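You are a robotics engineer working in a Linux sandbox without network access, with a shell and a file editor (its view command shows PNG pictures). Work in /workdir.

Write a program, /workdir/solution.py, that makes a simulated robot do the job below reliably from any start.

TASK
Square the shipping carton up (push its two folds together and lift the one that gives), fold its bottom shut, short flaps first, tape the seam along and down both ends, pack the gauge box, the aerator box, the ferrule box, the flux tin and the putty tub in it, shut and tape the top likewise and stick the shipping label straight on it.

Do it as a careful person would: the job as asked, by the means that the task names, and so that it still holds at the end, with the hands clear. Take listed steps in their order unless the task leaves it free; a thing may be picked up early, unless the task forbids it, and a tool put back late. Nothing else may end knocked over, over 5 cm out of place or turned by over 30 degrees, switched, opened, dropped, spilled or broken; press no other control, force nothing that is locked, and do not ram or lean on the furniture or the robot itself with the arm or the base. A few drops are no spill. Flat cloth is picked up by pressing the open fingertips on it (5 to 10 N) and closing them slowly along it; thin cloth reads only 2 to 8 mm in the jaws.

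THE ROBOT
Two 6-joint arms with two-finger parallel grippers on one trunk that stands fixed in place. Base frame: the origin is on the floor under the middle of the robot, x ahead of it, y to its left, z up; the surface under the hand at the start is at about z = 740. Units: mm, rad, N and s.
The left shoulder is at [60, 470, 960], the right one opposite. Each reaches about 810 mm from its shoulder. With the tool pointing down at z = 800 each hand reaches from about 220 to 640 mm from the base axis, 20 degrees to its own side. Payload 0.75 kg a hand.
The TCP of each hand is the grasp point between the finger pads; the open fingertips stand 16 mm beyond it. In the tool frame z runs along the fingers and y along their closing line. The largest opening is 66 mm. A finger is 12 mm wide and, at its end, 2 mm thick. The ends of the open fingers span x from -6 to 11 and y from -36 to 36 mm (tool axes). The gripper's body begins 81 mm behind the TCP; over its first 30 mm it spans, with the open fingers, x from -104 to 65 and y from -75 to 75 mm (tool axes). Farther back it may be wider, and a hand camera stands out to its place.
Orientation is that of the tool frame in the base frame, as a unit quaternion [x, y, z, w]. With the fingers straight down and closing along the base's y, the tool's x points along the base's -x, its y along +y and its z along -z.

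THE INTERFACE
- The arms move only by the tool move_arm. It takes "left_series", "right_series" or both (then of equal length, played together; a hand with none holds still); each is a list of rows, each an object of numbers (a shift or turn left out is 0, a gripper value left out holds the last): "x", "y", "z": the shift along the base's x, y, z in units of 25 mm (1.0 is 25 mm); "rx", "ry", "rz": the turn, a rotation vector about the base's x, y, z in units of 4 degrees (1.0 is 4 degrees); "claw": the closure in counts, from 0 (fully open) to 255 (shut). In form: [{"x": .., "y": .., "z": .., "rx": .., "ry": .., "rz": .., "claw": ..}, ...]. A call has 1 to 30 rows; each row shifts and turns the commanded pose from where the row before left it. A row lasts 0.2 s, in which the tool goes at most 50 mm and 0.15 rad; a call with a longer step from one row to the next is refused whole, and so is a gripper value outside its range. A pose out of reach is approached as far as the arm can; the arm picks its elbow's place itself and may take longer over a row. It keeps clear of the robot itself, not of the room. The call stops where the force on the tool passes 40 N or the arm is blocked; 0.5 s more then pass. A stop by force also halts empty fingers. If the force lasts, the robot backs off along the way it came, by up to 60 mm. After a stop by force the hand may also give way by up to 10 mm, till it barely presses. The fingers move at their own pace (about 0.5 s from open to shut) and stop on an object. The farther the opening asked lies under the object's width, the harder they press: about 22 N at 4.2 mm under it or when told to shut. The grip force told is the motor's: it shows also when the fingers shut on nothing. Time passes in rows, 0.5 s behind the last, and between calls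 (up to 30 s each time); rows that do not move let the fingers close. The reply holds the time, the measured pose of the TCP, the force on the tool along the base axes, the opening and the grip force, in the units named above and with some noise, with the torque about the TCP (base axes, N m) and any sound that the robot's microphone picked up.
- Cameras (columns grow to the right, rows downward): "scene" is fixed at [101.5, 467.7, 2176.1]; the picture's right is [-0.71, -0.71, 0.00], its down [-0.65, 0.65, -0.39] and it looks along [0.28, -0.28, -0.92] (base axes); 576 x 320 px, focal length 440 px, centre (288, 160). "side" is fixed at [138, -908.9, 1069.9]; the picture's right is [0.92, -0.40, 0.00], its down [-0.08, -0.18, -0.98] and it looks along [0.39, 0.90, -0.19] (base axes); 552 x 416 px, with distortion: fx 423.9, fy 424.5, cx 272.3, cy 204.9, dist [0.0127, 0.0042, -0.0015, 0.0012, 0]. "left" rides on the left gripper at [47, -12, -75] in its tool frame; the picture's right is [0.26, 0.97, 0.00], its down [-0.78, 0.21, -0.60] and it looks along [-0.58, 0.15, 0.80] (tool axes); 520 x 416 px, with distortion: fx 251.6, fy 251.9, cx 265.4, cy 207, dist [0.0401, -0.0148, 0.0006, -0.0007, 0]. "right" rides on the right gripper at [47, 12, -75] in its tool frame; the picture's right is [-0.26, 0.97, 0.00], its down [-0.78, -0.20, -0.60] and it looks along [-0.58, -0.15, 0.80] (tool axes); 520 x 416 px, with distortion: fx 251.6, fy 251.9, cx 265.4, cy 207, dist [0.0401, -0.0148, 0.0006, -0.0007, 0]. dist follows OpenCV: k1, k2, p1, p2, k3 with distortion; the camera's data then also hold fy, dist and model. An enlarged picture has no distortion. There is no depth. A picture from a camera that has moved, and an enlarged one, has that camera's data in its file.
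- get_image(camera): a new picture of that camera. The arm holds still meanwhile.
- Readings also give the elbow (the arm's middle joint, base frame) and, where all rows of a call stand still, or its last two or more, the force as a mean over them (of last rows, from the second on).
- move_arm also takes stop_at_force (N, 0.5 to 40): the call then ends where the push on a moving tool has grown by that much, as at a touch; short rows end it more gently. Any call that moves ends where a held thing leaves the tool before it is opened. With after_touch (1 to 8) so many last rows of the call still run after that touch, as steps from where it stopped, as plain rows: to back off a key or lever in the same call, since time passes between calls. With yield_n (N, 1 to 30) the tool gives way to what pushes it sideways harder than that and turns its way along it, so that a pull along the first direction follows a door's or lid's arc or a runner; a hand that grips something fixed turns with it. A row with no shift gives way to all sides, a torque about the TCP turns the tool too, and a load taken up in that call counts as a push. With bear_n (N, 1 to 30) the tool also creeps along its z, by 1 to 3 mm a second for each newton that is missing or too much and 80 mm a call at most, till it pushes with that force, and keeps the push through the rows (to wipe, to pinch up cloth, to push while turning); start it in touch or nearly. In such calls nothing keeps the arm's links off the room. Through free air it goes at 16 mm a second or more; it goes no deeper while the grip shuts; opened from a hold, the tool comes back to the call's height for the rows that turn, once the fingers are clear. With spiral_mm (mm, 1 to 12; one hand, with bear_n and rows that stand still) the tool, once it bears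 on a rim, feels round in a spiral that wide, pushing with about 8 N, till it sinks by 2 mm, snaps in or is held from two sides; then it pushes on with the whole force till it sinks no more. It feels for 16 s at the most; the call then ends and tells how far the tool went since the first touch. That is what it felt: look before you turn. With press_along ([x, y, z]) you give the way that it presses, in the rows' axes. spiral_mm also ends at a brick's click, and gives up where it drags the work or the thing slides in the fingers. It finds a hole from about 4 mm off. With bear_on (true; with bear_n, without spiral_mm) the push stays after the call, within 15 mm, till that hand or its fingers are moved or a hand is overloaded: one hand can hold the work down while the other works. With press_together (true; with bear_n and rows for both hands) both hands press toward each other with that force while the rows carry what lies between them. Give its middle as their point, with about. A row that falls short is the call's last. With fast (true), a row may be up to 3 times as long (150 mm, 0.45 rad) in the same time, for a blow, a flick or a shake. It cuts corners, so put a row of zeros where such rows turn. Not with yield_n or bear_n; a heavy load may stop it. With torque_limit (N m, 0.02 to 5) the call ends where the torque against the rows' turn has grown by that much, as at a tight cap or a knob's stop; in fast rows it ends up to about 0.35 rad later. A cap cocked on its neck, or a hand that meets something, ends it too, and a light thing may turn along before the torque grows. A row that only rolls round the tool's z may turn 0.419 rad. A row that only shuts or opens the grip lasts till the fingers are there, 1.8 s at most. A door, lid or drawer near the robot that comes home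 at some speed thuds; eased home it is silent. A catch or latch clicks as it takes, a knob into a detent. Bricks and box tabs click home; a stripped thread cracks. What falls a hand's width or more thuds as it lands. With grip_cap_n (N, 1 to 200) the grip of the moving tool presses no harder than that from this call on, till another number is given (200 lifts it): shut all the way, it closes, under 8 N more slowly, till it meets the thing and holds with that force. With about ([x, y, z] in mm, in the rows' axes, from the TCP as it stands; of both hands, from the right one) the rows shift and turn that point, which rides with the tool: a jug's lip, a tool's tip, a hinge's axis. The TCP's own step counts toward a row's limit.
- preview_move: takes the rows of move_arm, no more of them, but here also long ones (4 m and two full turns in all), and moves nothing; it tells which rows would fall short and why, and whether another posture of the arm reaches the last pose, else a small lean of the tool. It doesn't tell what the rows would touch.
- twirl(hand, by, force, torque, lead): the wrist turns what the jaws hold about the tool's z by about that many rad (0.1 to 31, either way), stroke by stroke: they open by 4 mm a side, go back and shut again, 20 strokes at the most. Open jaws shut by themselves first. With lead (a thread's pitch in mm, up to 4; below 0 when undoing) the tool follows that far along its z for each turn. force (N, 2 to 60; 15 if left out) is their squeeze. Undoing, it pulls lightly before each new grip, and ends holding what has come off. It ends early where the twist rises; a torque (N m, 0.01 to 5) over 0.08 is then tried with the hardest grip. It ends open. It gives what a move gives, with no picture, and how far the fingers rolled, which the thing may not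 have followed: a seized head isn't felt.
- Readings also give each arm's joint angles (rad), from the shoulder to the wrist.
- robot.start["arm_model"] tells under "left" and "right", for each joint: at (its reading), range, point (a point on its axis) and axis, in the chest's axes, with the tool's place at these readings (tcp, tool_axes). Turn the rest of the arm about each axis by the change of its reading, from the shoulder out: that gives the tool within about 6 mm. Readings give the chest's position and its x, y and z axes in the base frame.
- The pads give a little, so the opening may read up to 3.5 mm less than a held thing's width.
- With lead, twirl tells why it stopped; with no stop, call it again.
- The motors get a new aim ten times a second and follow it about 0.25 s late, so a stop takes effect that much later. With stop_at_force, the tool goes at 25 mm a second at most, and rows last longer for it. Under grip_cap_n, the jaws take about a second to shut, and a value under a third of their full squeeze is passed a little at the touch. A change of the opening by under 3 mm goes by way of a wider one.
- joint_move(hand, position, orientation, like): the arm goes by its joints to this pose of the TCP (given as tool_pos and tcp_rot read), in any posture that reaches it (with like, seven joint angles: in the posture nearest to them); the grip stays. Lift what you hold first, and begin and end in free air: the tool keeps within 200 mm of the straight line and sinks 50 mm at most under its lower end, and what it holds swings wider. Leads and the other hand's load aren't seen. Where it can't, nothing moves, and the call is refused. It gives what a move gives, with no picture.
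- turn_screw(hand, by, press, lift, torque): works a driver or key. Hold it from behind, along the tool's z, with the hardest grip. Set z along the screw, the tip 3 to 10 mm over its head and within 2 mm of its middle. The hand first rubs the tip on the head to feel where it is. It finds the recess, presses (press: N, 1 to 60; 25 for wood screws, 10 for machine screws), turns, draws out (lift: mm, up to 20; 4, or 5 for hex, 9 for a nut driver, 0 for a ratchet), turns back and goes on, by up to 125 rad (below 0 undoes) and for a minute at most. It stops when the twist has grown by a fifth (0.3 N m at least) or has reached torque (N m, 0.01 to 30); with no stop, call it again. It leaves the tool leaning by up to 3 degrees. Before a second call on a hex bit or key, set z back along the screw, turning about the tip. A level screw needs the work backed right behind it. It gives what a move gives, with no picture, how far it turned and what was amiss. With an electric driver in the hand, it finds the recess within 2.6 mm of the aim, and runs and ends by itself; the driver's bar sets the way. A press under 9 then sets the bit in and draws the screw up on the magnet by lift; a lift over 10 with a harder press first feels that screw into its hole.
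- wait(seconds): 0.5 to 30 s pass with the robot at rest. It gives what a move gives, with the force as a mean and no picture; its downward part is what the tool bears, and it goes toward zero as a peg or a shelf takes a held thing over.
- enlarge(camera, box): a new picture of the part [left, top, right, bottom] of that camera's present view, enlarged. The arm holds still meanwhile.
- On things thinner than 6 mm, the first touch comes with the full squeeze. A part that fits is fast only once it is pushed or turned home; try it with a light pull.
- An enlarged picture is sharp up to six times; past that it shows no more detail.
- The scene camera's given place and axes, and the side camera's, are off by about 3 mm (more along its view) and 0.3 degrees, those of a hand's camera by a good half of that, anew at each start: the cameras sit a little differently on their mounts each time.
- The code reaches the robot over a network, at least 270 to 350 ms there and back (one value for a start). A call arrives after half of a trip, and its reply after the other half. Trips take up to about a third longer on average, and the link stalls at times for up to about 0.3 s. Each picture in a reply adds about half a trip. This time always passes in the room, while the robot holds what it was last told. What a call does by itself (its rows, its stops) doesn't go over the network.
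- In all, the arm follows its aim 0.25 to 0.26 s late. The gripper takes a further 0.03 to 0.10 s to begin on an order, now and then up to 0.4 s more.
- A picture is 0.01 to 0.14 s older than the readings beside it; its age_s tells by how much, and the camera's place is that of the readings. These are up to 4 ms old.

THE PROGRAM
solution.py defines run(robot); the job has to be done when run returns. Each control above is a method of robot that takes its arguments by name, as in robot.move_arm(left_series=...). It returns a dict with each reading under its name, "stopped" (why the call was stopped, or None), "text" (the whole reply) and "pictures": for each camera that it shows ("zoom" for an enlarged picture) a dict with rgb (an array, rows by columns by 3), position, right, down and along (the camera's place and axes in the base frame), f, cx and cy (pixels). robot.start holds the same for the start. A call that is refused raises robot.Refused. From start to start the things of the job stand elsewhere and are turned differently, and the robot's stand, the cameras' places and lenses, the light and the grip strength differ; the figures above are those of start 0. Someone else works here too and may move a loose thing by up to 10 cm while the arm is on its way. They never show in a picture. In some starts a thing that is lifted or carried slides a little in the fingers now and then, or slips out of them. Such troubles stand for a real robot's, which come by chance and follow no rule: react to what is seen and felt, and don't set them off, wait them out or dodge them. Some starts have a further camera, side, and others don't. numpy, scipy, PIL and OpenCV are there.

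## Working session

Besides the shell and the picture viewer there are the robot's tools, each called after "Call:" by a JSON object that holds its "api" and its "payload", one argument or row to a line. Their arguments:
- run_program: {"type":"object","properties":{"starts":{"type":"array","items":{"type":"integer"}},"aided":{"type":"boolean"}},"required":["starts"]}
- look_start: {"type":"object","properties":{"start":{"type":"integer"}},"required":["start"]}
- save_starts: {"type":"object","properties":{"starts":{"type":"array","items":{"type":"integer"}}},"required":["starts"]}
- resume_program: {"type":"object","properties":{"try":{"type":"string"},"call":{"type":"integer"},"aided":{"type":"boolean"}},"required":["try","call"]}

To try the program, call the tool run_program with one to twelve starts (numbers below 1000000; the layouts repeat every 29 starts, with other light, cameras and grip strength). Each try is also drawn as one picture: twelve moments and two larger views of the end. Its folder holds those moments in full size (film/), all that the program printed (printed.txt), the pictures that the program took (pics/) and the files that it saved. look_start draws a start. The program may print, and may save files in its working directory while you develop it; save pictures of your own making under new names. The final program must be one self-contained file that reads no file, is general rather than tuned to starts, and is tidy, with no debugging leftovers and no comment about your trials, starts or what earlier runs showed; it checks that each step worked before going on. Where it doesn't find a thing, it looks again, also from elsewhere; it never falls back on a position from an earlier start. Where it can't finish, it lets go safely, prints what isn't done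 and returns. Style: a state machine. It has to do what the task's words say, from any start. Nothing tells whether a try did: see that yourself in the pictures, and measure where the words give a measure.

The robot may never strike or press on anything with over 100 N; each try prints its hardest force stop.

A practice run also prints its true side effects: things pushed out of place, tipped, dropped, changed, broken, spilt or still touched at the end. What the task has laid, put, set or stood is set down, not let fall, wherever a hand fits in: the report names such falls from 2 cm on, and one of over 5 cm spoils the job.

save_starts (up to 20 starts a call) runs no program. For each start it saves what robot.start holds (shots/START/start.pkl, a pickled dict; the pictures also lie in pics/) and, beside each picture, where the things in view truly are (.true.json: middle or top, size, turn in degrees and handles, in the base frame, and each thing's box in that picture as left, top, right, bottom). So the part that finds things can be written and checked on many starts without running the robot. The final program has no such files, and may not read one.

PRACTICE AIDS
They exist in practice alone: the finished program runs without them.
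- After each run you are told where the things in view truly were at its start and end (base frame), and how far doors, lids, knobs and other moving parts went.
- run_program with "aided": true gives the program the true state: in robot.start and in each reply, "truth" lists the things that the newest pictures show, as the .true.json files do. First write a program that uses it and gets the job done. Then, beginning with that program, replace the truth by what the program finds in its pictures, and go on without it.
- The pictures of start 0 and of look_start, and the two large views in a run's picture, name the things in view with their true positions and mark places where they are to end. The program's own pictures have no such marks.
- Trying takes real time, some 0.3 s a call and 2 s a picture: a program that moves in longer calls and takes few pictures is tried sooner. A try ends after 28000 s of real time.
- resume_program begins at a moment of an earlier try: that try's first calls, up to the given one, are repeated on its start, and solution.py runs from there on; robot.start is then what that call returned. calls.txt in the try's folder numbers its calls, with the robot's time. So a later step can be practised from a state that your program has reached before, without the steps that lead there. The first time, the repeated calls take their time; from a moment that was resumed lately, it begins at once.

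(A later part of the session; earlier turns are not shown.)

```bash
cd /workdir; cat fin/f_eye.py; cat fin/d_things.py
```

```text
# ---------------------------------------------------------------- looking for things

SCENE = 'scene'
CAMERA = vec(47, 0, -75)   # a hand's camera, in the tool's axes
RESTS = (vec(215, 400, 1000), vec(200, 190, 960))
LOOKOUTS = [vec(x, y, TABLE) for x in (400, 620) for y in (-450, -150, 150, 400)]


def remounted(camera, by):
    return Pose(camera.p + camera.R @ by[:3], camera.R @ spin(np.radians(by[3:])))


class Thing:
    """What a thing looks like, and the numbers of its shape: as last seen, or as expected till it is found."""

    def __init__(self, name, colours, shape, x, spread, turns, bulk=None):
        self.name, self.colours, self.turns, self.found = name, colours, turns, False
        self.become(shape, x, spread, bulk)

    def become(self, shape, x, spread, bulk=None, others=()):
        """others: what else the numbers after its place and heading may be."""
        self.shape, self.x, self.spread, self.bulk, self.others = shape, np.array(x, float), spread, bulk or shape, others

    def frame(self, z=TABLE):
        return Frame(level(self.x, z), self.x[2])

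    def points(self):
        return np.vstack(self.shape(self.x))

    def paint(self, picture):
        """The picture as it is to be read for this thing, and how far each pixel may belong to it."""
        share, scale = picture.share(*self.colours), min(float(picture.scale(self.points().mean(0))), 2.5)
        disc = lambda radius: cv2.getStructuringElement(cv2.MORPH_ELLIPSE, (2 * math.ceil(radius * scale) + 1,) * 2)
        if self.name not in ('carton', 'gun'):   # there is print on it
            if self.name != 'label':
                near = cv2.dilate(cv2.morphologyEx(share, cv2.MORPH_OPEN, disc(1)), disc(30))
                share = np.minimum(share + near * picture.share('white' if self.name in ITEMS else 'brown'), 1)
            share = cv2.morphologyEx(share, cv2.MORPH_CLOSE, disc(5 if self.name == 'signboard' else 2.5))
        if self.name == 'label':   # what is dark round it is its feeder, not an arm
            picture = copy.copy(picture)
            picture.dark = 0 * picture.dark
        return picture, share


class Eye:
    """Finds things. All places are as the scene camera has them; the arms are calibrated to agree."""

    def __init__(self, rig):
        self.rig = rig
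        self.lens = {name: Picture(data) for name, data in rig.robot.start['pictures'].items()}
        self.table = {}   # its tint and lightness in each camera
        self.gauge(SCENE, self.lens[SCENE], vec(480, 0), 300)
        self.mount = {h: np.zeros(6) for h in SIDES}   # how a hand's camera sits off its given place
        tool = rig.arm[RIGHT].reading
        self.seat = Pose((self.lens[RIGHT].reported.p - tool.p) @ tool.R, tool.R.T @ self.lens[RIGHT].reported.R)
        self.things = {thing.name: thing for thing in (
            Thing('carton', ('brown',), lying_carton, (450, 0, -90, 2), (20, 20, 5, 0.1), range(-45, 46, 5)),
            Thing('signboard', ('white',), signboard, (700, 0, 0), (30, 30, 8), range(-32, 33, 8)),
            Thing('gun', ('orange', 'red'), lying_gun, (400, -450, 0), (20, 20, 8), range(-180, 180, 10), gun_bulk),
            Thing('label', ('white',), solid(LABEL, TABLE + FEEDER[2]), (650, -380, 0), (20, 20, 8), range(-56, 57, 8), feeder),
            *(Thing(name, (item.colour,), lying_item(item), (480, 230, 0, 0), (10, 10, 0.01 if item.round else 8, 0.01),
                    [0] if item.round else range(0, 180, 10)) for name, item in ITEMS.items()))}

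    def gauge(self, camera, picture, middle, reach):
        grey = picture.grey(middle, reach)
        self.table[camera] = grey, picture.lightness(grey, middle, reach, 105.0)

    def camera(self, h, picture, error=None, mount=None):
        """Where a hand's camera truly was."""
        return remounted(self.rig.arm[h].correct(picture.reported, picture.joints, error),
                         self.mount[h] if mount is None else mount)

    def look(self, camera, points, margin):
        """A new picture; that of the scene camera is enlarged round the points."""
        lens = self.lens[camera]
        low, high = np.zeros(2), lens.size
        if camera == SCENE:
            pixels = lens.pixel(np.vstack([points + margin * heading(a) for a in range(0, 360, 45)]))
            low = np.clip(pixels.min(0), 0, lens.size - 60)
            high = np.clip(pixels.max(0), low + 60, lens.size)
        box = [int(k) for k in (*low, *high)]
        picture = Picture(self.rig.call('enlarge', camera=camera, box=box)['pictures']['zoom'])
        middle, reach = points.mean(0), max(np.ptp(points, axis=0).max() / 2 + margin, 150)
        if camera in SIDES:
            picture.joints = self.rig.arm[camera].joints
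            picture.camera = self.camera(camera, picture)
        if camera not in self.table:
            self.gauge(camera, picture, middle, reach)
        grey, usual = self.table[camera]
        picture.develop(grey, min(max(picture.lightness(grey, middle, reach, usual), 0.7 * usual), 1.15 * usual))
        if camera == SCENE:
            picture.screen(np.vstack([arm.balls() for arm in self.rig.arm.values()]))
        return picture

    def match(self, picture, thing, reach, turns):
        """The best fit of a thing within reach of its last place, if it is a good one."""
        (picture, share), size = thing.paint(picture), np.ptp(thing.points(), axis=0).max()
        for name in ('signboard', 'gun'):
            if name != thing.name and thing.name != 'carton' and self.things[name].found:
                share = share * (1 - picture.cover(self.things[name].shape(self.things[name].x)))
        cell, best = 3 if size < 150 else 5, Fit(thing.x, 0.0, 1.0)
        worth = lambda found: found.match * found.seen + 0.45 * (1 - found.seen)
        for rest in (thing.x[3:], *thing.others):
            mark, x = search(picture, share, thing.shape, np.r_[thing.x[:3], rest], reach, turns, cell)
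            found = fit(picture, share, thing.shape, x, thing.spread, (2.5 * cell, 6, 4, 3))
            if mark > 0.3 and found.seen > 0.38 and worth(found) > worth(best) + 0.03:
                best = found
            if best.match > 0.85 and best.seen > 0.5:
                break
        return best if best.match > (0.42 if thing.name in ITEMS else 0.6) else None

    def spot(self, name, picture, reach, anew=False):
        """Tells whether a picture shows the thing, and takes down where."""
        thing = self.things[name]
        anew = anew or not thing.found or len(thing.turns) == 1
        found = self.match(picture, thing, reach, thing.turns if anew else range(-24, 25, 4))
        if found:
            thing.x, thing.found = found.x, True
            self.enter_up(name)
        return bool(found)

    def enter_up(self, name):
        thing = self.things[name]
        self.rig.room[name] = [bounds(part) for part in thing.bulk(thing.x)]

    def glance(self, name, camera, reach, anew=False):
        return self.spot(name, self.look(camera, self.things[name].points(), reach + 20), reach, anew)

    def find(self, name):
        """Looks for a thing: in the scene, again with the arms out of the way, and then from the hands."""
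        thing, rig = self.things[name], self.rig
        if thing.found and self.glance(name, SCENE, 40):
            return thing.frame()
        free = [h for h in SIDES if not rig.arm[h].held]
        for rest in RESTS:
            self.rest(*free, where=rest)
            if self.glance(name, SCENE, 130 if thing.found and rest is RESTS[0] else 380, True):
                return thing.frame()
        for target in [thing.points().mean(0)] * thing.found + sorted(LOOKOUTS, key=lambda p: norm(p[:2] - thing.x[:2])):
            for h in free:
                views = self.views(h, target) if target[1] * SIGN[h] > -200 else []
                if views:
                    rig.travel(h, min(views, key=lambda q: np.abs(q - rig.arm[h].q).sum()))
                    rig.wait(0.5)
                    thing.x[:2] = target[:2]
                    seen = self.glance(name, h, 200, True)
                    self.rest(h)
                    if seen:
                        return thing.frame()
                    break
        raise Trouble(f'the {name} is nowhere to be seen')

    def confirm(self):
        """Looks again, with the hands over it, whether the carton has been moved meanwhile."""
        thing = self.things['carton']
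        as_it_was = copy.copy(thing)
        as_it_was.others = ()
        found = self.match(self.look(SCENE, thing.points(), 140), as_it_was, 120, range(-24, 25, 4))
        if found and Frame(level(found.x, TABLE), found.x[2]).apart(thing.frame()) > 14:
            raise Trouble('the carton is no longer where it was')

    def peer(self, h, target, facing):
        """A picture of a point of a wall from a hand's camera, or None if the arm has no view of it."""
        rig = self.rig
        views = self.views(h, target, 230, (40, 52), bearing(-facing) + vec(0, 25, -25))
        if not views:
            return None
        rig.travel(h, min(views, key=lambda q: np.abs(q - rig.arm[h].q).sum()), OPEN)
        rig.wait(0.5)
        return self.look(h, target[None], 100)

    def rest(self, *hands, where=RESTS[0]):
        """Takes hands out of the scene camera's view of the table."""
        for h in hands:
            p = where * vec(1, SIGN[h], 1)
            if norm(self.rig.arm[h].goal.p - p) > 20:
                self.rig.enter(h, *([Pose(p, aim(-Z, x=side * Y))] for side in (1, -1)))

    def views(self, h, target, away=330, tilts=(12, 28, 42), azimuths=range(0, 360, 45)):
        """Postures in which a hand's camera sees a point from above it."""
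        found, boxes, other = [], self.rig.obstacles(), self.rig.arm[OTHER[h]].balls()
        for tilt, azimuth, roll in itertools.product(tilts, azimuths, range(0, 360, 60)):
            way = heading(azimuth) * sin(tilt) - Z * cos(tilt)
            pose = touch(target - away * way, aim(way, x=heading(roll)) @ rot(Y, 22), CAMERA)
            found += [q for q in postures(h, pose)[:1] if slack(q) > 0.2 and clearance(arm_balls(h, q, OPEN), boxes, other) > away / 7]
        return found

    def calibrate(self, h):
        """Finds how far an arm's readings are off, from varied views of the flat carton and of what lies beside it."""
        rig, carton = self.rig, self.things['carton']
        before = self.find('carton')
        beside = [thing.points().mean(0) for thing in self.things.values()
                  if thing.found and thing.name in (ITEMS if h == LEFT else ('gun', 'label'))]
        chosen, pictures = [], []
        for target, count in ((carton.points().mean(0), 5), (np.mean(beside or [carton.points().mean(0)], 0), 3)):
            views = np.array(self.views(h, target))
            for _ in range(count):
                apart = [np.linalg.norm(views - q, axis=1) for q, _ in chosen or [(rig.arm[h].q, None)]]
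                chosen.append((views[np.min(apart, 0).argmax()], count == 5))
        while chosen:
            chosen.sort(key=lambda view: -np.abs(view[0] - rig.arm[h].q).max())
            q, centred = chosen.pop()
            rig.travel(h, q, OPEN)
            rig.wait(0.5)
            pictures.append((self.look(h, carton.points(), 100), centred))
        self.rest(h)
        if self.find('carton').apart(before) > 5:
            raise Trouble('the carton was moved during the calibration')
        self.adjust(h, pictures)

    def adjust(self, h, pictures):
        """Fits the errors of an arm and of its camera so that the pictures show the things where they are."""
        carton, arm = self.things['carton'], self.rig.arm[h]
        things = [thing for thing in self.things.values() if thing.found and thing.name != 'signboard']
        shapes = {thing: thing.shape(thing.x) for thing in things}
        painted = {(p, thing): thing.paint(p) for p, _ in pictures for thing in things
                   if thing is carton or p.shows(p.pixel(thing.points().mean(0)))}
        edges = {}
        for p in (p for p, centred in pictures if centred):
            x = search(*painted[p, carton], carton.shape, carton.x, 70, range(-12, 13, 3), 5)[1]
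            x = fit(*painted[p, carton], carton.shape, x, carton.spread, (16, 12)).x
            edges[p, carton] = outline(*painted[p, carton], carton.shape(x), 14)[0]

        def errors(k):
            cameras = {p: self.camera(h, p, k[:9], k[9:15]) for p, _ in pictures}
            shapes[carton] = carton.shape(carton.x + vec(0, 0, k[15], 0))
            return np.concatenate([misfit(p, found, shapes[thing], cameras[p]) for (p, thing), found in edges.items()]) / 2

        spread = vec(*[2.5] * 6, 8, 8, 4, *[1.5] * 3, *[0.2] * 3, 0.4)
        e = solve(errors, 0 * spread, 0 * spread, spread, 15, 4)
        for reach in (12, 8, 6, 4, 3):
            for (p, thing), (shown, share) in painted.items():
                p.camera = shown.camera = self.camera(h, p, e[:9], e[9:15])
                if (p, thing) in edges or reach < 10:
                    edges[p, thing] = outline(shown, share, shapes[thing], reach)[0]
            e = solve(errors, e, 0 * e, spread, reach / 6)
        if len(errors(e)) < 500 or np.median(np.abs(errors(e))) > 0.6:
            raise Trouble(f'the views from the {h} hand do not agree')
        arm.recalibrate(e[:9])
        self.mount[h] = e[9:15]

    def held_gun(self, axes, grip):
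        """The roller's place and the gun's axes in the right tool's, if it was gripped with these axes at this point."""
        picture = self.look(RIGHT, np.array([level(self.rig.arm[RIGHT].goal.p, TABLE)]), 200)
        picture.camera = remounted(self.seat, self.mount[RIGHT])
        shares, spread = (picture.share('red'), picture.share('orange')), vec(8, 1, 5, 1.5, 8, 1.5)

        def seat(x):
            R = axes @ spin(np.radians(x[3:]))
            return R @ (x[:3] - grip), R

        fits = []
        for droop in (2, 12, 22, 32):
            x = expected = vec(0, 0, 0, 0, droop, 0)
            for reach in (10, 8, 6, 4, 3, 2):
                edges = [outline(picture, share, [part], reach)[0] for share, part in zip(shares, gun_parts(*seat(x)))]
                errors = lambda k: np.concatenate([misfit(picture, found, [part])
                                                   for found, part in zip(edges, gun_parts(*seat(k)))])
                x = solve(errors, x, expected, spread, reach / 4)
            fits.append((np.clip(1 - np.abs(errors(x)), 0, 1).sum(), x))
        mark, x = max(fits, key=lambda found: found[0])
        if mark < 20:
            raise Trouble('the tape gun is not to be seen in the fingers')
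        handle, R = seat(x)
        return handle + R @ ROLLER, R

# ---------------------------------------------------------------- the things of the job

LONG, SHORT, FLAP, BOARD = 240.0, 170.0, 85.0, 3.5   # the carton's inner length and width, a flap's depth
LONG_WALL, SHORT_WALL = 101.0, 94.0                  # the walls' heights
END, SIDE = (LONG + BOARD) / 2, (SHORT + BOARD) / 2  # from the carton's middle to the hinges of its flaps
RIM_ON_FLAPS, RIM_ON_BOTTOM = TABLE + FLAP + LONG_WALL, TABLE + BOARD / 2 + LONG_WALL
LABEL, FEEDER = vec(114, 76, 0.4), vec(120, 118, 75)
SIGNBOARD = vec(150, 420, 265)
ROLL, ROLLER = vec(131.5, 26, 0), vec(235, -33.5, 0)   # from the middle of the gun's handle, which points along x
HANDLE = np.vstack([vec(8, 0, 0) + CUBE * (63, *half) for half in ((11, 12), (7, 16))])
GUN_LEVEL = TABLE + 29
# Balls that fill the gun, from its roller.
GUN_BALLS = np.array([[0, 0, w, 13] for w in (-16, 0, 16)] + [[-30, 15, w, 18] for w in (-12, 12)]
                     + [[-105 + 28 * cos(a), 59.5 + 28 * sin(a), 0, 28] for a in range(0, 360, 45)]
                     + [[s, 33.5, 0, 16] for s in range(-290, -160, 30)], float)
CIRCLE = np.array([[cos(a), sin(a), z] for a in range(0, 360, 12) for z in (-1, 1)])

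Item = namedtuple('Item', 'colour size round')
ITEMS = {'gauge box': Item('green', vec(78, 54, 36), False), 'aerator box': Item('blue', vec(60, 45, 30), False),
         'ferrule box': Item('purple', vec(70, 40, 28), False), 'flux tin': Item('red', vec(54, 54, 24), True),
         'putty tub': Item('yellow', vec(54, 54, 38), True)}
LIES = ((0, 1, 2), (0, 2, 1), (1, 2, 0))   # an item's own axes along, across and up: flat, on its side, on its end


class Frame:
    """A place with a heading: u runs along it, v to the left of it."""

    def __init__(self, origin, yaw):
        self.origin, self.yaw = np.asarray(origin, float), float(yaw)
        self.u, self.v = heading(yaw), heading(yaw + 90)

    def at(self, i, j, z=0.0):
        return self.origin + i * self.u + j * self.v + z * Z

    def of(self, p):
        return (p - self.origin) @ rot(Z, self.yaw)

    def toward(self, other, t):
        return Frame(self.origin + t * (other.origin - self.origin), self.yaw + t * wrap(other.yaw - self.yaw))

    def apart(self, other, lever=120):
        """By how much a point at the lever's end differs between two frames."""
        return norm((self.origin - other.origin)[:2]) + lever * abs(math.radians(wrap(self.yaw - other.yaw)))

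    def box(self, centre, size):
        return upright(self.at(*centre), self.yaw, size)


# A shape turns numbers (x, y, heading, ...) into convex parts, each given by its corners.

def carton_parts(centre, a, w, t, skew, upper, lower):
    """Long walls along a and facing w, the short ones at the skew to them; t points to the upper flaps."""
    b, n = a * cos(skew) + w * sin(skew), w * cos(skew) - a * sin(skew)
    walls = [(-LONG / 2 * a, b, n, SHORT, SHORT_WALL), (LONG / 2 * a, b, -n, SHORT, SHORT_WALL),
             (-SHORT / 2 * b, a, -w, LONG, LONG_WALL), (SHORT / 2 * b, a, w, LONG, LONG_WALL)]
    parts = []
    for (middle, along, out, length, height), *bends in zip(walls, upper, lower):
        middle = centre + middle + BOARD / 2 * out
        parts.append(middle + CUBE @ [along * length / 2, out * BOARD / 2, t * height / 2])
        for way, bend in zip((t, -t), bends):
            d, m = way * cos(bend) - out * sin(bend), out * cos(bend) + way * sin(bend)
            parts.append(middle + way * height / 2 + d * FLAP / 2
                         + CUBE @ [along * (length / 2 - BOARD), d * FLAP / 2, m * BOARD / 2])
    return parts


def lying_carton(x):
    """x: the middle of the wall that it lies on, its heading, and how far it is opened."""
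    at = Frame(level(x, TABLE + BOARD), x[2])
    return carton_parts(at.at(SHORT / 2 * cos(x[3]), 0, SHORT / 2 * sin(x[3])), at.u, Z, at.v, x[3], [0] * 4, [0] * 4)


def standing_carton(rim):
    """x: its middle, its heading, its skew, and the bends of the upper flaps at -u, +u, -v and +v."""
    lower = [0 if rim == RIM_ON_FLAPS else 90] * 4
    return lambda x: carton_parts(level(x, rim - LONG_WALL / 2), heading(x[2]), heading(x[2] + 90), Z, x[3], x[4:], lower)


def solid(size, foot=TABLE, corners_of=CUBE):
    return lambda x: [level(x, foot + size[2] / 2) + (corners_of * size / 2) @ rot(Z, x[2]).T]


def lying_item(item, foot=TABLE):
    """x: its middle, its heading, and the number of the way that it lies in."""
    def shape(x):
        axes = list(LIES[round(x[3])])
        return solid(item.size[axes], foot, (CIRCLE if item.round else CUBE)[:, axes])(x)
    return shape


def gun_parts(handle, R):
    return [handle + HANDLE @ R.T, handle + (ROLL + CIRCLE * (53.5, 53.5, 24)) @ R.T]


def lying_gun(x):
    return gun_parts(level(x, GUN_LEVEL), rot(Z, x[2]))


def gun_bulk(x):
    return lying_gun(x) + [corners(Frame(level(x, GUN_LEVEL), x[2]).box((200, -15, 0), (100, 70, 58)))]


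def feeder(x):
    return [corners(Frame(level(x, TABLE), x[2]).box((26, 0, FEEDER[2] / 2), FEEDER)), *solid(LABEL, TABLE + FEEDER[2])(x)]


def signboard(x):
    """x: the middle of its foot and the way that it leans."""
    at = Frame(level(x, TABLE), x[2])
    return [np.array([at.at(k * SIGNBOARD[0], j * SIGNBOARD[1], k * SIGNBOARD[2]) for k in (0, 1) for j in (-0.5, 0.5)])]
```

```bash
cd /workdir; cat lg.sh sm.sh; for s in 47 49; do echo ---- $s; ./sm.sh 062_start$s 'square|slide|TROUBLE' 170 | head -30; done
```

```text
#!/bin/bash
# lg.sh run from to : log lines of those calls
awk -v a=$2 -v b=$3 '/^== /{n=$2} n>=a && n<=b' /workdir/runs/$1/log.txt | grep -v '^## fit' | sed -E 's/\. / /g; s/\.\]/]/g; s/\[ +/[/g; s/ +/ /g; s/move_arm //; s/ trim\[-?0 -?0 -?0\]//; s/ push\[-?0 -?0 -?0\]//' | { [ -z "$Q" ] && sed -E 's/ q\[.*//' || cat; } | awk '/^== /{printf "\n%s",substr($0,4);next}{printf " |%s",substr($0,1,230)}'; echo
#!/bin/bash
# sm.sh run : states, results and troubles
for f in /workdir/runs/$1*/log.txt; do echo; echo "#### $f"; awk '/^== /{n=$2} /^## (TROUBLE|RESULT|ROLL|[a-z_]+ >)/{print n": "substr($0,4)}' $f | grep -E "${2:-.}" | sed -E 's/ cpu[0-9m]+//; s/, / /g; s/\.0//g; s/np.int64//g; s/np.float64//g; s/array//g; s/\. / /g; s/ +/ /g' | cut -c1-${3:-190}; done
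---- 47

#### /workdir/runs/062_start47/log.txt
110: clear > slide 04:35 [464 13 -96 2] lw=2 [[465 8 742] -96 0]
123: slide > slide 04:36 [480 -40 -97 2] lw=2 [[481 -40 742] -97 0]
127: slide > square 04:36 [480 -35 -97 2] lw=2 [[481 -40 742] -97 0]
143: square > square 04:37 [481 -29 -97 20] lw=2 [[483 -27 742] -97 0]
157: square > square 04:38 [483 -15 -97 20] lw=2 [[484 -12 742] -97 0]
172: square > square 04:38 [484 0 -97 20] lw=2 [[486 3 742] -97 0]
187: square > square 04:39 [486 15 -97 20] lw=2 [[488 17 742] -97 0]
202: square > square 04:40 [488 29 -97 20] lw=2 [[489 32 742] -97 0]
217: square > square 04:40 [489 44 -97 20] lw=2 [[490 46 742] -97 0]
232: square > square 04:41 [490 58 -97 20] lw=2 [[492 61 742] -97 0]
234: square > clear 04:41 [491 65 -97 4] lw=2 [[492 61 742] -97 0]
246: clear > slide 04:42 [491 65 -97 3] lw=2 [[492 61 742] -97 0]
255: slide > slide 04:42 [480 -40 -97 3] lw=2 [[482 -44 742] -96 0]
259: slide > square 04:42 [481 -39 -96 3] lw=2 [[482 -44 742] -96 0]
276: square > square 04:43 [482 -32 -96 20] lw=2 [[483 -29 742] -96 0]
289: square > square 04:44 [483 -17 -96 20] lw=2 [[484 -14 742] -96 0]
---- 49

#### /workdir/runs/062_start49/log.txt
121: TROUBLE clear the fingers missed the ferrule box lw=2 [[454 -73 742] -82 0]
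149: clear > slide 04:37 [455 -72 -82 3] lw=2 [[454 -73 742] -82 0]
161: slide > slide 04:37 [480 20 -90 4] lw=2 [[453 18 742] -86 0]
174: slide > slide 04:38 [480 20 -90 4] lw=2 [[460 16 742] -85 0]
186: slide > slide 04:38 [480 20 -90 4] lw=2 [[459 18 742] -84 0]
198: slide > slide 04:39 [480 20 -90 4] lw=2 [[460 20 742] -84 0]
210: slide > slide 04:39 [480 20 -90 4] lw=2 [[473 16 742] -87 0]
214: slide > square 04:40 [474 18 -87 4] lw=2 [[473 16 742] -87 0]
225: TROUBLE square a move was cut short: stopped in row 9 (left hand): the force on the tool passed its limit at 40 N (the readings lw=2 [[473 16 742] -87 0]
242: square > square 04:41 [473 25 -87 20] lw=2 [[472 27 742] -87 0]
251: TROUBLE square a move was cut short: stopped in row 8 (left hand): the force on the tool passed its limit at 40 N (the readings lw=2 [[472 27 742] -87 0]
264: TROUBLE square a move was cut short: stopped in row 2 (left hand): the force on the tool passed its limit at 44 N (the readings lw=2 [[472 38 742] -87 0]
275: TROUBLE square a move was cut short: stopped in row 9 (left hand): the force on the tool passed its limit at 40 N (the readings lw=2 [[472 38 742] -87 0]
286: TROUBLE square a move was cut short: stopped in row 11 (left hand): the force on the tool passed its limit at 42 N (the reading lw=2 [[472 50 742] -88 0]
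297: TROUBLE square a move was cut short: stopped in row 5 (left hand): the force on the tool passed its limit at 40 N (the readings lw=2 [[472 50 742] -88 0]
309: TROUBLE square a move was cut short: stopped in row 2 (left hand): the force on the tool passed its limit at 44 N (the readings lw=2 [[472 61 742] -89 0]
319: TROUBLE square a move was cut short: stopped in row 9 (left hand): the force on the tool passed its limit at 40 N (the readings lw=2 [[472 61 742] -89 0]
329: TROUBLE square a move was cut short: stopped in row 9 (left hand): the force on the tool passed its limit at 40 N (the readings lw=2 [[472 61 742] -89 0]
```

```bash
cd /workdir; cat fin/g_items.py
```

```text
# ---------------------------------------------------------------- the five items

PACKING_PLACE = Frame(vec(390, 50, TABLE), 0)
FLOOR = TABLE + 2 * BOARD
# Where each item goes in the carton (along, across, height of its foot); the hand's body has to fit between the flaps.
SLOTS = {'gauge box': (-40, 33, 0), 'aerator box': (30, 38, 0), 'ferrule box': (30, -33, 0),
         'putty tub': (-40, -42, 0), 'flux tin': (-40, 33, 36)}
Grasp = namedtuple('Grasp', 'R cost')   # the hand's orientation in the item's axes


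class Packing:
    """Sets the items aside, where the left hand reaches them from straight above, and later into the carton."""

    PADS = vec(2, 0, 8)
    LEEWAY = 14   # of the jaws' opening on an item, which may lie askew in them
    REACH = 578   # of the left hand pointing down, from its shoulder

    def __init__(self, rig, eye):
        self.rig, self.eye = rig, eye
        self.foot = dict.fromkeys(ITEMS, TABLE)   # the height that each item stands at
        self.extent = None                        # the least x and the most y at which the table is known to bear an item
        self.verge = 285                          # the y from which on an item is out of the way; less if room is short
        self.holding, self.packed = {}, []
        self.failed = []                          # items with the grasps that missed them

    def place(self, name):
        return self.eye.things[name].frame(self.foot[name])

    def item(self, name):
        """An item as it lies now."""
        item, lie = ITEMS[name], round(self.eye.things[name].x[3])
        return Item(item.colour, item.size[list(LIES[lie])], item.round and not lie)

    def take_down(self, name, at, tumbled=False):
        thing = self.eye.things[name]
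        self.foot[name] = at.origin[2]
        thing.become(lying_item(ITEMS[name], at.origin[2]), (*at.origin[:2], at.yaw, thing.x[3]), thing.spread)
        if tumbled:
            thing.spread, thing.turns = (10, 10, 8, 0.01), range(0, 180, 10)
            thing.others = [(lie,) for lie in range(len(LIES) - ITEMS[name].round)]
        self.eye.enter_up(name)

    def hand(self, name, at, R, back=0, up=0, gap=None):
        R = rot(Z, at.yaw) @ R
        return touch(at.at(0, 0, self.item(name).size[2] - 8 + up) - back * R[:, 2], R, self.PADS, gap=gap)

    def grasps(self, name, slanting):
        """The hand straight above an item; or also tilted, rolled and askew, to reach farther."""
        item = self.item(name)
        tilts = (0, 15, -15, 30, -30, 42, -42, 52, -52) if slanting else (0,)
        rolls = (0, 14, -14, 26, -26) if slanting and not item.round else (0,)
        skews = (0, 15, -15) if slanting and not item.round and item.size[1] < 50 else (0,)
        found = []
        for yaw, tilt, roll, skew in itertools.product(range(0, 360, 30 if item.round else 180), tilts, rolls, skews):
            R = rot(Z, yaw + skew) @ rot(X, roll) @ rot(Y, tilt) @ aim(-Z, x=X)
            misses = sum(other == name and angle(R, tried) < 5 for other, tried in self.failed)
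            found.append(Grasp(R, abs(tilt) / 600 + abs(skew) / 200 + abs(roll) / 150 + 0.1 * max(misses - 1, 0)))
        return sorted(found, key=lambda grasp: grasp.cost)

    def approach(self, name, at, R):
        gap = min(OPEN, self.item(name).size[1] + 22)
        return [self.hand(name, at, R, 40, 60, gap), self.hand(name, at, R, 15, 25, gap), self.hand(name, at, R, gap=gap)]

    def choose(self, h, name, slanting):
        """The mark of the best grasp, above zero if it can be done, and that grasp."""
        best = -9, -9, None
        for R, cost in self.grasps(name, slanting):
            if best[0] > 0.12 - cost / 3:
                break
            mark = self.rig.rate(h, self.approach(name, self.place(name), R), (name, 'table'), 4)[0]
            best = max(best, (min(mark, 0.12) - cost / 3 - (mark < 0), mark, R), key=lambda entry: entry[0])
        return best[1:]

    def pick(self, h, name, slanting):
        """Lifts an item; tells whether the hand could get at it."""
        rig, eye = self.rig, self.eye
        for attempt in range(4):
            eye.find(name)
            expected, (mark, R) = self.place(name), self.choose(h, name, slanting)
            if mark < -0.05:
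                return False
            rig.enter(h, self.approach(name, expected, R))
            rig.settle(h, rounds=1)
            rig.wait(0.5)
            if (eye.glance(name, h, 25) or attempt == 2) and self.place(name).apart(expected, 40) < 15:
                break
        else:
            raise Trouble(f'the {name} does not keep its place')
        _, over, down = self.approach(name, self.place(name), R)
        rig.go(h, over, step=20)
        rig.settle(h)
        rig.go(h, down, step=8, still=1)
        rig.settle(h, rounds=1)
        if rig.arm[h].miss()[2] < -10 or not rig.clasp(h, self.item(name).size[1], self.LEEWAY):
            self.failed.append((name, R))
            rig.grip({h: OPEN})
            rig.go(h, shifted(down, 90 * Z)._replace(gap=None))
            raise Trouble(f'the fingers missed the {name}')
        at, size = self.place(name), self.item(name).size
        if not self.item(name).round:
            R = aim(R[:, 2] * (1, 0, 1), y=Y * R[1, 1])   # the jaws line a box up
        self.holding[h] = name, R
        rig.room.pop(name, None)
        reach = size[0] / 2 - size[2] / 2
        centres = [(self.PADS + vec(k * reach, 0, 8 - size[2] / 2) @ R) for k in (-1, 0, 1)]
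        rig.arm[h].held, rig.arm[h].weight = (np.column_stack([centres, [max(size[1:]) / 2] * 3]),), 1.0
        rig.go(h, shifted(down, 70 * Z)._replace(gap=None), step=15)
        self.check(h)
        return True

    def has(self, h):
        """Whether a hand holds an item; one that has slipped out is written off."""
        if h in self.holding and not self.rig.holds(h, self.item(self.holding[h][0]).size[1], self.LEEWAY):
            name = self.holding.pop(h)[0]
            self.rig.arm[h].let_go()
            self.take_down(name, Frame(level(self.rig.arm[h].pose().p, TABLE), 0), tumbled=True)
        return h in self.holding

    def check(self, h):
        name = self.holding[h][0]
        if not self.has(h):
            raise Trouble(f'the {name} has slipped out of the fingers')

    def put(self, h, at, *way):
        """Sets the held item down at a place, by way of some poses, and goes back that way."""
        rig, (name, R) = self.rig, self.holding[h]
        rig.go(h, *way, self.hand(name, at, R, up=22), step=15)
        rig.settle(h)
        self.check(h)
        rig.go(h, self.hand(name, at, R, up=0.5), step=6, still=2)
        rig.grip({h: min(OPEN, self.item(name).size[1] + 9)})
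        del self.holding[h]
        rig.arm[h].let_go()
        self.take_down(name, at)
        rig.go(h, self.hand(name, at, R, 10, 25), *way[::-1], step=20, must=False)

    def handy(self, p, spare=0):
        """Whether a place is under the left hand and, till the carton stands, off the ground that it needs."""
        aside = p[1] >= min(self.verge, 825 - p[0]) + spare or not self.flat()
        return aside and norm((p - shoulder(LEFT))[:2]) <= self.REACH - spare

    def flat(self):
        return self.eye.things['carton'].shape is lying_carton

    def spots(self, name):
        """Free and handy places for an item, the best first."""
        near, left = self.extent
        size, boxes = self.item(name).size, self.rig.obstacles((name, 'table', 'trunk'))
        outline = CIRCLE[::2] if self.item(name).round else np.array([[i, j, 0] for i in (-1, -0.5, 0, 0.5, 1) for j in (-1, 0, 1)])
        found = []
        for x, y, yaw in itertools.product(np.arange(near, 640, 8), np.arange(max(left, 292), 190, -12), (90, 0)):
            at = Frame(vec(x, y, TABLE), yaw)
            if self.handy(at.origin, 6):
                points = at.at(0, 0, 3) + (outline * size * (0.5, 0.5, 0)) @ rot(Z, yaw).T
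                room = min(distance(points, box).min() for box in boxes)
                found.append((min(room, 22) - 0.03 * x + 0.03 * min(y, 360) - 3 * (yaw == 0), room, at))
        return [at for _, room, at in sorted(found, key=lambda entry: -entry[0]) if room > 4]

    def relays(self, h):
        """Places on the flat carton, from which the left hand can take an item anew."""
        carton, best = self.eye.things['carton'].frame(), vec(390, 20 if h == RIGHT else 150, TABLE)
        on = [Frame(carton.at(i, j, 13), yaw) for i in range(-70, 200, 30) for j in (-60, -20, 20) for yaw in (50, 0, 90)]
        return sorted(on, key=lambda at: norm(at.origin - best))

    def lay_down(self, h):
        """Puts what a hand holds at a handy place; else on the flat carton, or back where it was."""
        rig, (name, R) = self.rig, self.holding[h]
        spots = (self.spots(name) if h == LEFT else []) + (self.relays(h) if self.flat() and self.foot[name] == TABLE else [])
        held, rig.arm[h].held = rig.arm[h].held, ()
        turned = (Frame(at.origin, at.yaw + turn) for at in spots for turn in range(0, 360, 45 if self.item(name).round else 180))
        plans = ((at, [self.hand(name, at, R, up=up, gap=self.item(name).size[1] + 9) for up in (70, 0)]) for at in turned)
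        at = next((at for at, plan in plans if rig.rate(h, plan, ('table',), 4)[0] > 0.02), self.place(name))
        rig.arm[h].held = held
        high = self.hand(name, at, R, up=75)
        rig.travel(h, rig.rate(h, [high, self.hand(name, at, R)])[1])
        self.put(h, at, high)
        if h == RIGHT:
            self.eye.rest(RIGHT)

    def empty_hands(self):
        for h in SIDES:
            if self.has(h):
                self.lay_down(h)

    def fetch(self, name):
        """Brings an item to a handy place; the right hand passes on what is out of the left's reach."""
        if not self.pick(LEFT, name, True):
            if not self.flat() or not self.pick(RIGHT, name, True):
                raise Trouble(f'no hand can get at the {name}')
            self.lay_down(RIGHT)
            if not self.pick(LEFT, name, True):
                raise Trouble(f'the left hand cannot get at the {name}')
        self.lay_down(LEFT)

    def clear(self, lane):
        """Moves aside the items that are in the carton's way or in a hand's lane, and the far ones that there is room for."""
        self.empty_hands()
        places = np.array([self.eye.find(name).origin for name in ITEMS])
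        self.extent = self.extent or (min(places[:, 0].min(), STANDING_PLACE.origin[0] - 40), places[:, 1].max() + 30)
        self.rig.room['lane'] = [lane]
        far = lambda name: self.place(name).origin[0] > 600
        for _ in range(3 * len(ITEMS)):
            astray = [name for name in ITEMS if not self.handy(self.place(name).origin) or self.foot[name] > TABLE
                      or distance(self.eye.things[name].points(), lane).min() < 0]
            astray = [name for name in astray if not far(name) or self.spots(name)]
            if not astray:
                break
            name = min(astray, key=lambda name: (far(name), norm(self.place(name).origin - shoulder(LEFT))))
            if self.spots(name):
                self.fetch(name)
            else:
                self.verge = max(self.verge - 30, 195)
        del self.rig.room['lane']
        if astray:
            raise Trouble('the items do not stay where they are put')

    def next_item(self):
        """The one in the hand, else one that the hand gets at from straight above; the one that goes on top comes last."""
        if self.has(LEFT) and self.holding[LEFT][1][2, 2] < -0.99:
            return self.holding[LEFT][0]
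        self.empty_hands()
        left = [name for name in SLOTS if name not in self.packed]
        return next((name for name in left[:-1] if self.choose(LEFT, name, False)[0] > 0), left[0])

    def inside(self, name):
        """Whether an item has fallen into the carton: it is seen there, or it fell there and is seen nowhere else."""
        within = lambda: np.all(np.abs(self.eye.things['carton'].frame().of(self.place(name).origin)[:2]) < (END, SIDE))
        if within():
            self.eye.rest(*SIDES)
            self.eye.glance(name, SCENE, 380, True)
        return within()

    def pack(self, name):
        rig, (i, j, z) = self.rig, SLOTS[name]
        if z:   # on the lower of the two items that it has room on
            under = min(('gauge box', 'putty tub'), key=lambda other: self.item(other).size[2])
            i, j, z = *SLOTS[under][:2], self.item(under).size[2]
        if not self.has(LEFT):
            if self.inside(name):
                self.packed.append(name)
                rig.room.pop(name, None)
                return
            if not self.pick(LEFT, name, False):
                self.fetch(name)
                return
        carton = self.eye.find('carton')
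        R = self.holding[LEFT][1]
        yaw = carton.yaw + math.copysign(90, j) - bearing(R[:, 0])
        at = Frame(carton.at(i, j, FLOOR - TABLE + z), yaw)
        way = [self.hand(name, Frame(carton.at(i * k, j * (k + 0.2 * (k < 0.5)), up), yaw), R)
               for k, up in ((0.4, 235 - self.item(name).size[2] / 2), (0.8, FLOOR - TABLE + z + 48))]
        rig.enter(LEFT, way + [self.hand(name, at, R)])
        self.check(LEFT)
        self.eye.confirm()
        rig.settle(LEFT, rounds=1)
        self.put(LEFT, at, *way)
        self.packed.append(name)
        rig.room.pop(name)
```

```bash
cd /workdir; ./lg.sh 062_start47 127 157 | cut -c1-330; echo; ./lg.sh 062_start49 149 242 | cut -c1-330 | head -80
```

```text
127 enlarge scene |## spot carton True [480.4 -35.5 -97 2.3] true [481.0, -40.0, 742.0] -97.0 lw=2  |## slide > square cpu1m169 04:36 [480, -35, -97, 2] lw=2 [[481.0, -40.0, 742.0], -97.0, 0]
128 wait t273.9 |## MARK square@128
129 enlarge scene |## spot carton True [480.5 -35.5 -97 2.3] true [481.0, -40.0, 742.0] -97.0 lw=2 
130 14 r t278.4 | r p[448 -333 828] miss[-0 -1 1] r0 F[-6 -0 2] w66.0
131 14 l t282.2 | l p[616 272 1053] miss[-0 2 2] r0 F[-6 4 0] w0.0
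132 joint_move t284.0 | l p[559 137 1077] miss[56 137 -21] r40 F[-4 1 -1] w0.0
133 11 l t287.1 | l p[492 92 832] miss[3 1 -2] r0 F[-10 6 1] w0.0
134 enlarge scene
135 4 lr t289.7 | l p[489 93 757] miss[5 3 -0] r0 F[-4 2 3] w0.0 | r p[440 -340 758] miss[4 1 3] r0 F[0 1 2] w66.0
136 2 lr t290.9 | l p[496 96 758] miss[-2 -0 -1] r0 trim[3 2 -0] F[-9 3 2] w0.0 | r p[443 -339 759] miss[1 0 2] r1 trim[2 0 2] F[-4 0 2] w66.0
137 9 l t293.6 | l p[493 99 738] miss[1 -5 4] r1 trim[3 2 -0] F[-7 12 20] push[-1 -7 -18] w0.0
138 10 r t296.5 | r p[455 -327 744] miss[-9 9 -3] r2 trim[2 0 2] F[-5 -10 12] push[0 2 -0] w66.0
139 14 r t300.2 | r p[443 -287 775] miss[3 -27 -4] r3 trim[2 0 2] F[2 0 -5] push[1 11 -1] w66.0
140 26 r t306.3 | r p[454 -178 898] miss[7 -15 2] r1 trim[2 0 2] F[-8 -5 -1] push[1 5 -3] w66.0
141 wait t317.2
142 16 rl t321.3 | l p[496 97 738] miss[-2 -3 4] r1 trim[3 2 -0] F[-6 4 5] push[-0 -0 -4] w0.0 | r p[449 -307 798] miss[-1 1 1] r0 trim[2 0 2] F[2 1 3] w66.0
143 6 rl t323.4 | l p[494 98 830] miss[-0 -3 2] r1 trim[3 2 -0] F[1 -1 -4] w0.0 | r p[445 -336 890] miss[-1 0 -1] r0 trim[2 0 2] F[0 0 -5] w66.0 |## square > square cpu1m169 04:37 [481, -29, -97, 20] lw=2 [[483.0, -27.0, 742.0], -97.0, 0]
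144 wait t324.9 |## MARK square@144
145 enlarge scene |## spot carton True [481.9 -21.4 -97.3 3 ] true [483.0, -27.0, 742.0] -97.0 lw=2 
146 2 r t326.9 | r p[442 -320 828] miss[5 -0 1] r0 F[2 -1 2] w66.0
147 1 l t327.9 | l p[497 109 829] miss[0 -2 1] r0 F[11 -5 -3] w0.0
148 enlarge scene
149 4 lr t330.3 | l p[495 109 759] miss[1 0 -2] r0 F[0 -1 3] w0.0 | r p[440 -325 757] miss[3 1 4] r0 F[2 0 2] w66.0
150 2 lr t331.6 | l p[495 110 757] miss[2 -0 0] r0 trim[1 0 -1] F[-6 3 3] w0.0 | r p[441 -325 759] miss[2 1 2] r0 trim[2 0 2] F[-5 0 1] w66.0
151 9 l t334.3 | l p[493 113 737] miss[3 -4 5] r1 trim[1 0 -1] F[-9 15 25] push[-1 -7 -18] w0.0
152 11 r t337.4 | r p[451 -299 744] miss[-5 -4 -3] r0 trim[2 0 2] F[-5 -3 5] push[0 3 -0] w66.0
153 15 r t341.3 | r p[439 -267 777] miss[7 -33 -6] r3 trim[2 0 2] F[5 0 -5] push[2 14 -1] w66.0
154 26 r t347.5 | r p[454 -164 898] miss[8 -14 3] r1 trim[2 0 2] F[-8 -6 -1] push[1 5 -3] w66.0
155 wait t358.4
156 16 rl t362.4 | l p[495 112 738] miss[1 -3 4] r1 trim[1 0 -1] F[-8 4 7] push[-0 -0 -4] w0.0 | r p[450 -292 799] miss[-3 1 -0] r0 trim[2 0 2] F[2 1 3] w66.0
157 6 rl t364.6 | l p[496 111 828] miss[1 -1 4] r1 trim[1 0 -1] F[2 -1 -5] w0.0 | r p[447 -322 888] miss[-3 1 1] r0 trim[2 0 2] F[-1 0 -4] w66.0 |## square > square cpu0m169 04:38 [483, -15, -97, 20] lw=2 [[484.0, -12.0, 742.0], -97.0, 0]


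149 5 l t298.9 | l p[582 385 826] miss[-1 1 3] r1 trim[-1 -1 -0] F[1 1 -5] w49.1 |## clear > slide cpu3m168 04:37 [455, -72, -82, 3] lw=2 [[454.0, -73.0, 742.0], -82.0, 0]
150 wait t300.2 |## MARK slide@150
151 20 l t305.2 | l p[210 406 985] miss[-2 -1 0] r0 F[4 1 2] w49.1
152 enlarge scene |## spot carton True [455.1 -71.5 -82.4 3.5] true [454.0, -73.0, 742.0] -82.0 lw=2 
153 17 l t310.8 | l p[339 48 833] miss[0 -1 -0] r1 F[-5 7 2] w49.1
154 3 l t312.5 | l p[340 46 834] miss[-0 1 -1] r1 F[-4 7 1] w0.0
155 18 r t317.1 | r p[534 -362 835] miss[1 -3 3] r1 F[-8 -1 1] w66.0
156 enlarge scene
157 5 lr t319.6 | l p[344 47 752] miss[2 -1 2] r1 F[-5 5 3] w0.0 | r p[537 -366 751] miss[4 -1 4] r0 F[-7 -2 3] w66.0
158 2 lr t320.9 | l p[347 44 755] miss[-1 2 -1] r1 trim[1 -1 1] F[-4 5 2] w0.0 | r p[543 -367 756] miss[-3 -0 -1] r0 trim[2 -1 3] F[-4 0 2] w66.0
159 6 lr t323.0 | l p[347 32 744] miss[-0 5 -2] r1 trim[1 -1 1] F[-5 10 4] push[1 -4 -2] w0.0 | r p[543 -354 744] miss[-4 -5 -1] r1 trim[2 -1 3] F[-6 -6 5] push[-1 4 -2] w65.9
160 12 lr t326.4 | l p[382 132 743] miss[5 10 -1] r1 trim[1 -1 1] F[4 -5 -2] push[0 -4 -2] w0.0 | r p[528 -275 744] miss[-3 -1 -1] r0 trim[2 -1 3] F[9 -2 -2] push[-0 4 -2] w65.9
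161 8 lr t328.9 | l p[390 151 832] miss[-2 1 -0] r0 trim[1 -1 1] F[-1 -0 -5] w0.0 | r p[528 -287 831] miss[-3 1 2] r0 trim[2 -1 3] F[1 1 -4] w66.0 |## slide > slide cpu1m168 04:37 [480, 20, -90, 4] lw=2 [[453.0, 18.0, 742.0], -86.0, 0]
162 wait t330.2 |## MARK slide@162
163 16 l t334.5 | l p[208 405 986] miss[0 -0 -1] r1 F[4 -3 2] w0.0
164 19 r t339.2 | r p[211 -401 987] miss[-0 1 1] r0 F[5 0 2] w66.0
165 enlarge scene |## spot carton True [453.9 20.3 -85.7 3.6] true [453.0, 18.0, 742.0] -86.0 lw=2 
166 14 l t344.1 | l p[348 144 835] miss[-3 1 -2] r0 F[-4 5 2] w0.0
167 16 r t348.4 | r p[471 -279 834] miss[2 0 3] r0 F[-8 -2 2] w66.0
168 enlarge scene
169 5 lr t350.9 | l p[350 145 752] miss[2 -1 2] r0 F[-3 1 3] w0.0 | r p[472 -284 750] miss[4 1 4] r1 F[-6 -1 3] w66.0
170 2 lr t352.2 | l p[353 143 753] miss[-1 1 1] r1 trim[1 -1 1] F[-6 4 2] w0.0 | r p[481 -281 755] miss[-4 -2 -1] r0 trim[3 1 3] F[-7 -2 2] w66.0
171 2 r t353.5 | r p[473 -283 749] miss[3 1 5] r0 trim[0 -0 2] F[6 2 -3] w66.0
172 6 lr t355.6 | l p[352 127 745] miss[0 8 -3] r1 trim[1 -1 1] F[-5 6 3] push[0 -4 -2] w0.0 | r p[478 -279 746] miss[-2 6 -4] r1 trim[0 -0 2] F[-9 -12 12] push[-0 4 -2] w66.0
173 5 lr t357.4 | l p[386 132 744] miss[2 10 -2] r1 trim[1 -1 1] F[-6 4 4] push[0 -4 -2] w0.0 | r p[483 -276 746] miss[-3 2 -4] r0 trim[0 -0 2] F[5 -5 5] push[-0 4 -2] w66.0
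174 8 lr t359.9 | l p[391 152 831] miss[-4 0 1] r0 trim[1 -1 1] F[0 0 -4] w0.0 | r p[482 -287 829] miss[-2 3 3] r0 trim[0 -0 2] F[-1 0 -5] w66.0 |## slide > slide cpu1m168 04:38 [480, 20, -90, 4] lw=2 [[460.0, 16.0, 742.0], -85.0, 0]
175 wait t361.2 |## MARK slide@175
176 16 l t365.4 | l p[210 404 986] miss[-2 1 -1] r1 F[4 -2 2] w0.0
177 16 r t369.5 | r p[211 -400 987] miss[-0 -0 2] r0 F[4 -0 3] w66.0
178 enlarge scene |## spot carton True [460.1 18.4 -85.2 3.8] true [460.0, 16.0, 742.0] -85.0 lw=2 
179 15 l t374.6 | l p[351 143 834] miss[-1 0 -1] r0 F[-5 4 1] w0.0
180 16 r t378.8 | r p[481 -279 834] miss[0 -2 2] r0 F[-8 -2 2] w66.0
181 enlarge scene
182 5 lr t381.3 | l p[354 141 753] miss[3 0 1] r1 F[-3 2 4] w0.0 | r p[486 -283 752] miss[-0 -1 2] r0 F[-3 -0 3] w66.0
183 2 lr t382.6 | l p[357 140 754] miss[-0 1 -0] r0 trim[2 0 0] F[-5 4 3] w0.0 | r p[486 -283 751] miss[-0 -0 3] r0 trim[-0 -0 2] F[1 2 -1] w66.0
184 6 lr t384.6 | l p[358 124 744] miss[-0 8 -2] r1 trim[2 0 0] F[-5 6 3] push[0 -4 -2] w0.0 | r p[488 -284 746] miss[-4 9 -4] r1 trim[-0 -0 2] F[-8 -13 13] push[-0 4 -2] w66.0
185 5 lr t386.5 | l p[385 132 744] miss[3 10 -2] r1 trim[2 0 0] F[-5 4 3] push[0 -4 -2] w0.0 | r p[487 -276 747] miss[-7 1 -5] r1 trim[-0 -0 2] F[8 -5 3] push[-0 4 -2] w65.7
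186 8 lr t389.0 | l p[391 153 831] miss[-3 -1 1] r0 trim[2 0 0] F[1 -1 -5] w0.0 | r p[479 -284 831] miss[1 -0 1] r0 trim[-0 -0 2] F[-0 1 -4] w65.9 |## slide > slide cpu1m168 04:38 [480, 20, -90, 4] lw=2 [[459.0, 18.0, 742.0], -84.0, 0]
187 wait t390.3 |## MARK slide@187
188 16 l t394.4 | l p[209 402 985] miss[-2 3 1] r1 F[3 -2 2] w0.0
189 16 r t398.5 | r p[212 -401 985] miss[-2 1 3] r0 F[4 0 2] w65.9
190 enlarge scene |## spot carton True [459.3 19.6 -84.3 3.9] true [459.0, 18.0, 742.0] -84.0 lw=2 
191 15 l t403.5 | l p[350 143 833] miss[-3 -1 0] r1 F[-4 5 1] w0.0
192 17 r t408.0 | r p[485 -277 835] miss[-0 -2 1] r0 F[-8 -2 1] w65.9
193 enlarge scene
194 5 lr t410.4 | l p[352 141 752] miss[3 0 2] r0 F[-4 3 3] w0.0 | r p[484 -283 749] miss[5 0 4] r1 F[-7 -1 2] w65.9
195 2 lr t411.7 | l p[356 139 755] miss[-1 1 -1] r0 trim[2 0 1] F[-5 4 2] w0.0 | r p[493 -281 755] miss[-3 -1 -1] r0 trim[4 0 3] F[-8 -2 2] w65.9
196 6 lr t413.8 | l p[356 123 745] miss[-1 9 -3] r1 trim[2 0 1] F[-4 5 3] push[0 -4 -2] w0.0 | r p[496 -278 746] miss[-7 5 -4] r1 trim[4 0 3] F[-9 -11 11] push[-0 4 -2] w65.9
197 5 lr t415.7 | l p[386 135 744] miss[1 7 -2] r1 trim[2 0 1] F[-6 6 3] push[0 -4 -2] w0.0 | r p[489 -273 746] miss[-9 -1 -4] r1 trim[4 0 3] F[9 -2 -0] push[-0 4 -2] w65.6
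198 8 lr t418.1 | l p[388 155 831] miss[-1 -3 1] r0 trim[2 0 1] F[-0 0 -6] w0.0 | r p[483 -285 830] miss[-3 0 2] r0 trim[4 0 3] F[-0 1 -5] w66.0 |## slide > slide cpu1m168 04:39 [480, 20, -90, 4] lw=2 [[460.0, 20.0, 742.0], -84.0, 0]
199 wait t419.6 |## MARK slide@199
200 16 l t423.7 | l p[209 405 983] miss[-1 -0 3] r0 F[3 -3 2] w0.0
201 16 r t427.8 | r p[212 -401 988] miss[-1 1 1] r0 F[4 0 2] w66.0
202 enlarge scene |## spot carton True [460.3 22 -84.7 4 ] true [460.0, 20.0, 742.0] -84.0 lw=2 
203 14 l t433.1 | l p[352 145 833] miss[-3 0 0] r1 F[-6 5 1] w0.0
204 17 r t437.7 | r p[484 -276 835] miss[-0 -0 2] r0 F[-8 -2 1] w66.0
205 enlarge scene
206 5 lr t440.2 | l p[354 143 753] miss[2 1 1] r1 F[-1 1 3] w0.0 | r p[486 -281 751] miss[2 1 3] r1 F[-5 -0 2] w66.0
207 2 lr t441.5 | l p[355 144 752] miss[1 0 2] r0 trim[1 1 1] F[-5 4 3] w0.0 | r p[489 -280 752] miss[-0 -0 2] r0 trim[1 1 2] F[-6 -1 1] w66.0
208 6 lr t443.6 | l p[356 127 743] miss[1 8 -1] r1 trim[1 1 1] F[-4 6 4] push[0 -4 -2] w0.0 | r p[493 -275 746] miss[-5 4 -4] r0 trim[1 1 2] F[-10 -12 13] push[-0 4 -2] w66.0
209 5 lr t445.5 | l p[375 131 743] miss[13 11 -1] r2 trim[1 1 1] F[-13 10 11] push[0 -4 -2] w0.0 | r p[491 -277 747] miss[-11 3 -5] r2 trim[1 1 2] F[10 -4 2] push[-0 4 -2] w65.3
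210 8 lr t448.1 | l p[391 151 831] miss[-4 1 1] r0 trim[1 1 1] F[0 0 -5] w0.0 | r p[483 -285 830] miss[-3 1 2] r0 trim[1 1 2] F[-0 1 -5] w66.1 |## slide > slide cpu2m168 04:39 [480, 20, -90, 4] lw=2 [[473.0, 16.0, 742.0], -87.0, 0]
211 wait t449.4 |## MARK slide@211
212 16 l t453.6 | l p[210 403 984] miss[-2 2 1] r1 F[3 -3 2] w0.0
213 16 r t457.7 | r p[211 -400 987] miss[-0 -0 2] r0 F[5 0 2] w66.1
214 enlarge scene |## spot carton True [473.5 17.8 -87.1 4.1] true [473.0, 16.0, 742.0] -87.0 lw=2  |## slide > square cpu1m168 04:40 [474, 18, -87, 4] lw=2 [[473.0, 16.0, 742.0], -87.0, 0]
215 wait t460.5 |## MARK square@215
216 enlarge scene |## spot carton True [473.3 17.8 -87 4.2] true [473.0, 16.0, 742.0] -87.0 lw=2 
217 17 r t465.6 | r p[485 -286 835] miss[-1 -1 0] r0 F[-7 -1 1] w66.1
218 15 l t469.7 | l p[573 320 1001] miss[-2 -1 3] r1 F[-6 2 1] w0.0
219 joint_move t471.6 | l p[522 181 1018] miss[49 138 -14] r40 F[1 -1 -1] w0.0
220 9 l t474.2 | l p[459 155 834] miss[-2 -0 -1] r1 F[-7 3 2] w0.0
221 enlarge scene
222 4 lr t476.6 | l p[466 152 759] miss[-2 -3 -2] r0 F[-6 3 3] w0.0 | r p[492 -287 759] miss[-3 -1 2] r0 F[-7 -1 2] w66.1
223 2 lr t477.9 | l p[467 148 759] miss[-3 2 -2] r1 trim[-2 -2 -1] F[-0 1 2] w0.0 | r p[490 -287 756] miss[-1 -0 5] r0 trim[-2 -0 1] F[7 3 -3] w66.1
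224 2 r t479.1 | r p[487 -287 761] miss[2 -1 0] r0 trim[-3 -1 4] F[7 2 -5] w66.1
225 9 l t481.9 | l p[463 145 748] miss[1 4 -6] r1 trim[-2 -2 -1] F[1 -1 1] push[0 -7 -18] w0.0 | !! stopped in row 9 (left hand): the force on the tool passed its limit at 40 N (the readings are from after the stop); the commanded pose is now the measured one |## TROUBLE square a move was cut short: stopped in row 9 (left hand):
226 enlarge side |## lw=2 [[473.0, 16.0, 742.0], -87.0, 0]
227 10 lr t485.4 | l p[448 189 856] miss[-1 -3 4] r1 F[6 -4 -4] w0.0 | r p[473 -316 872] miss[-2 -1 5] r0 F[7 1 -4] w66.1
```

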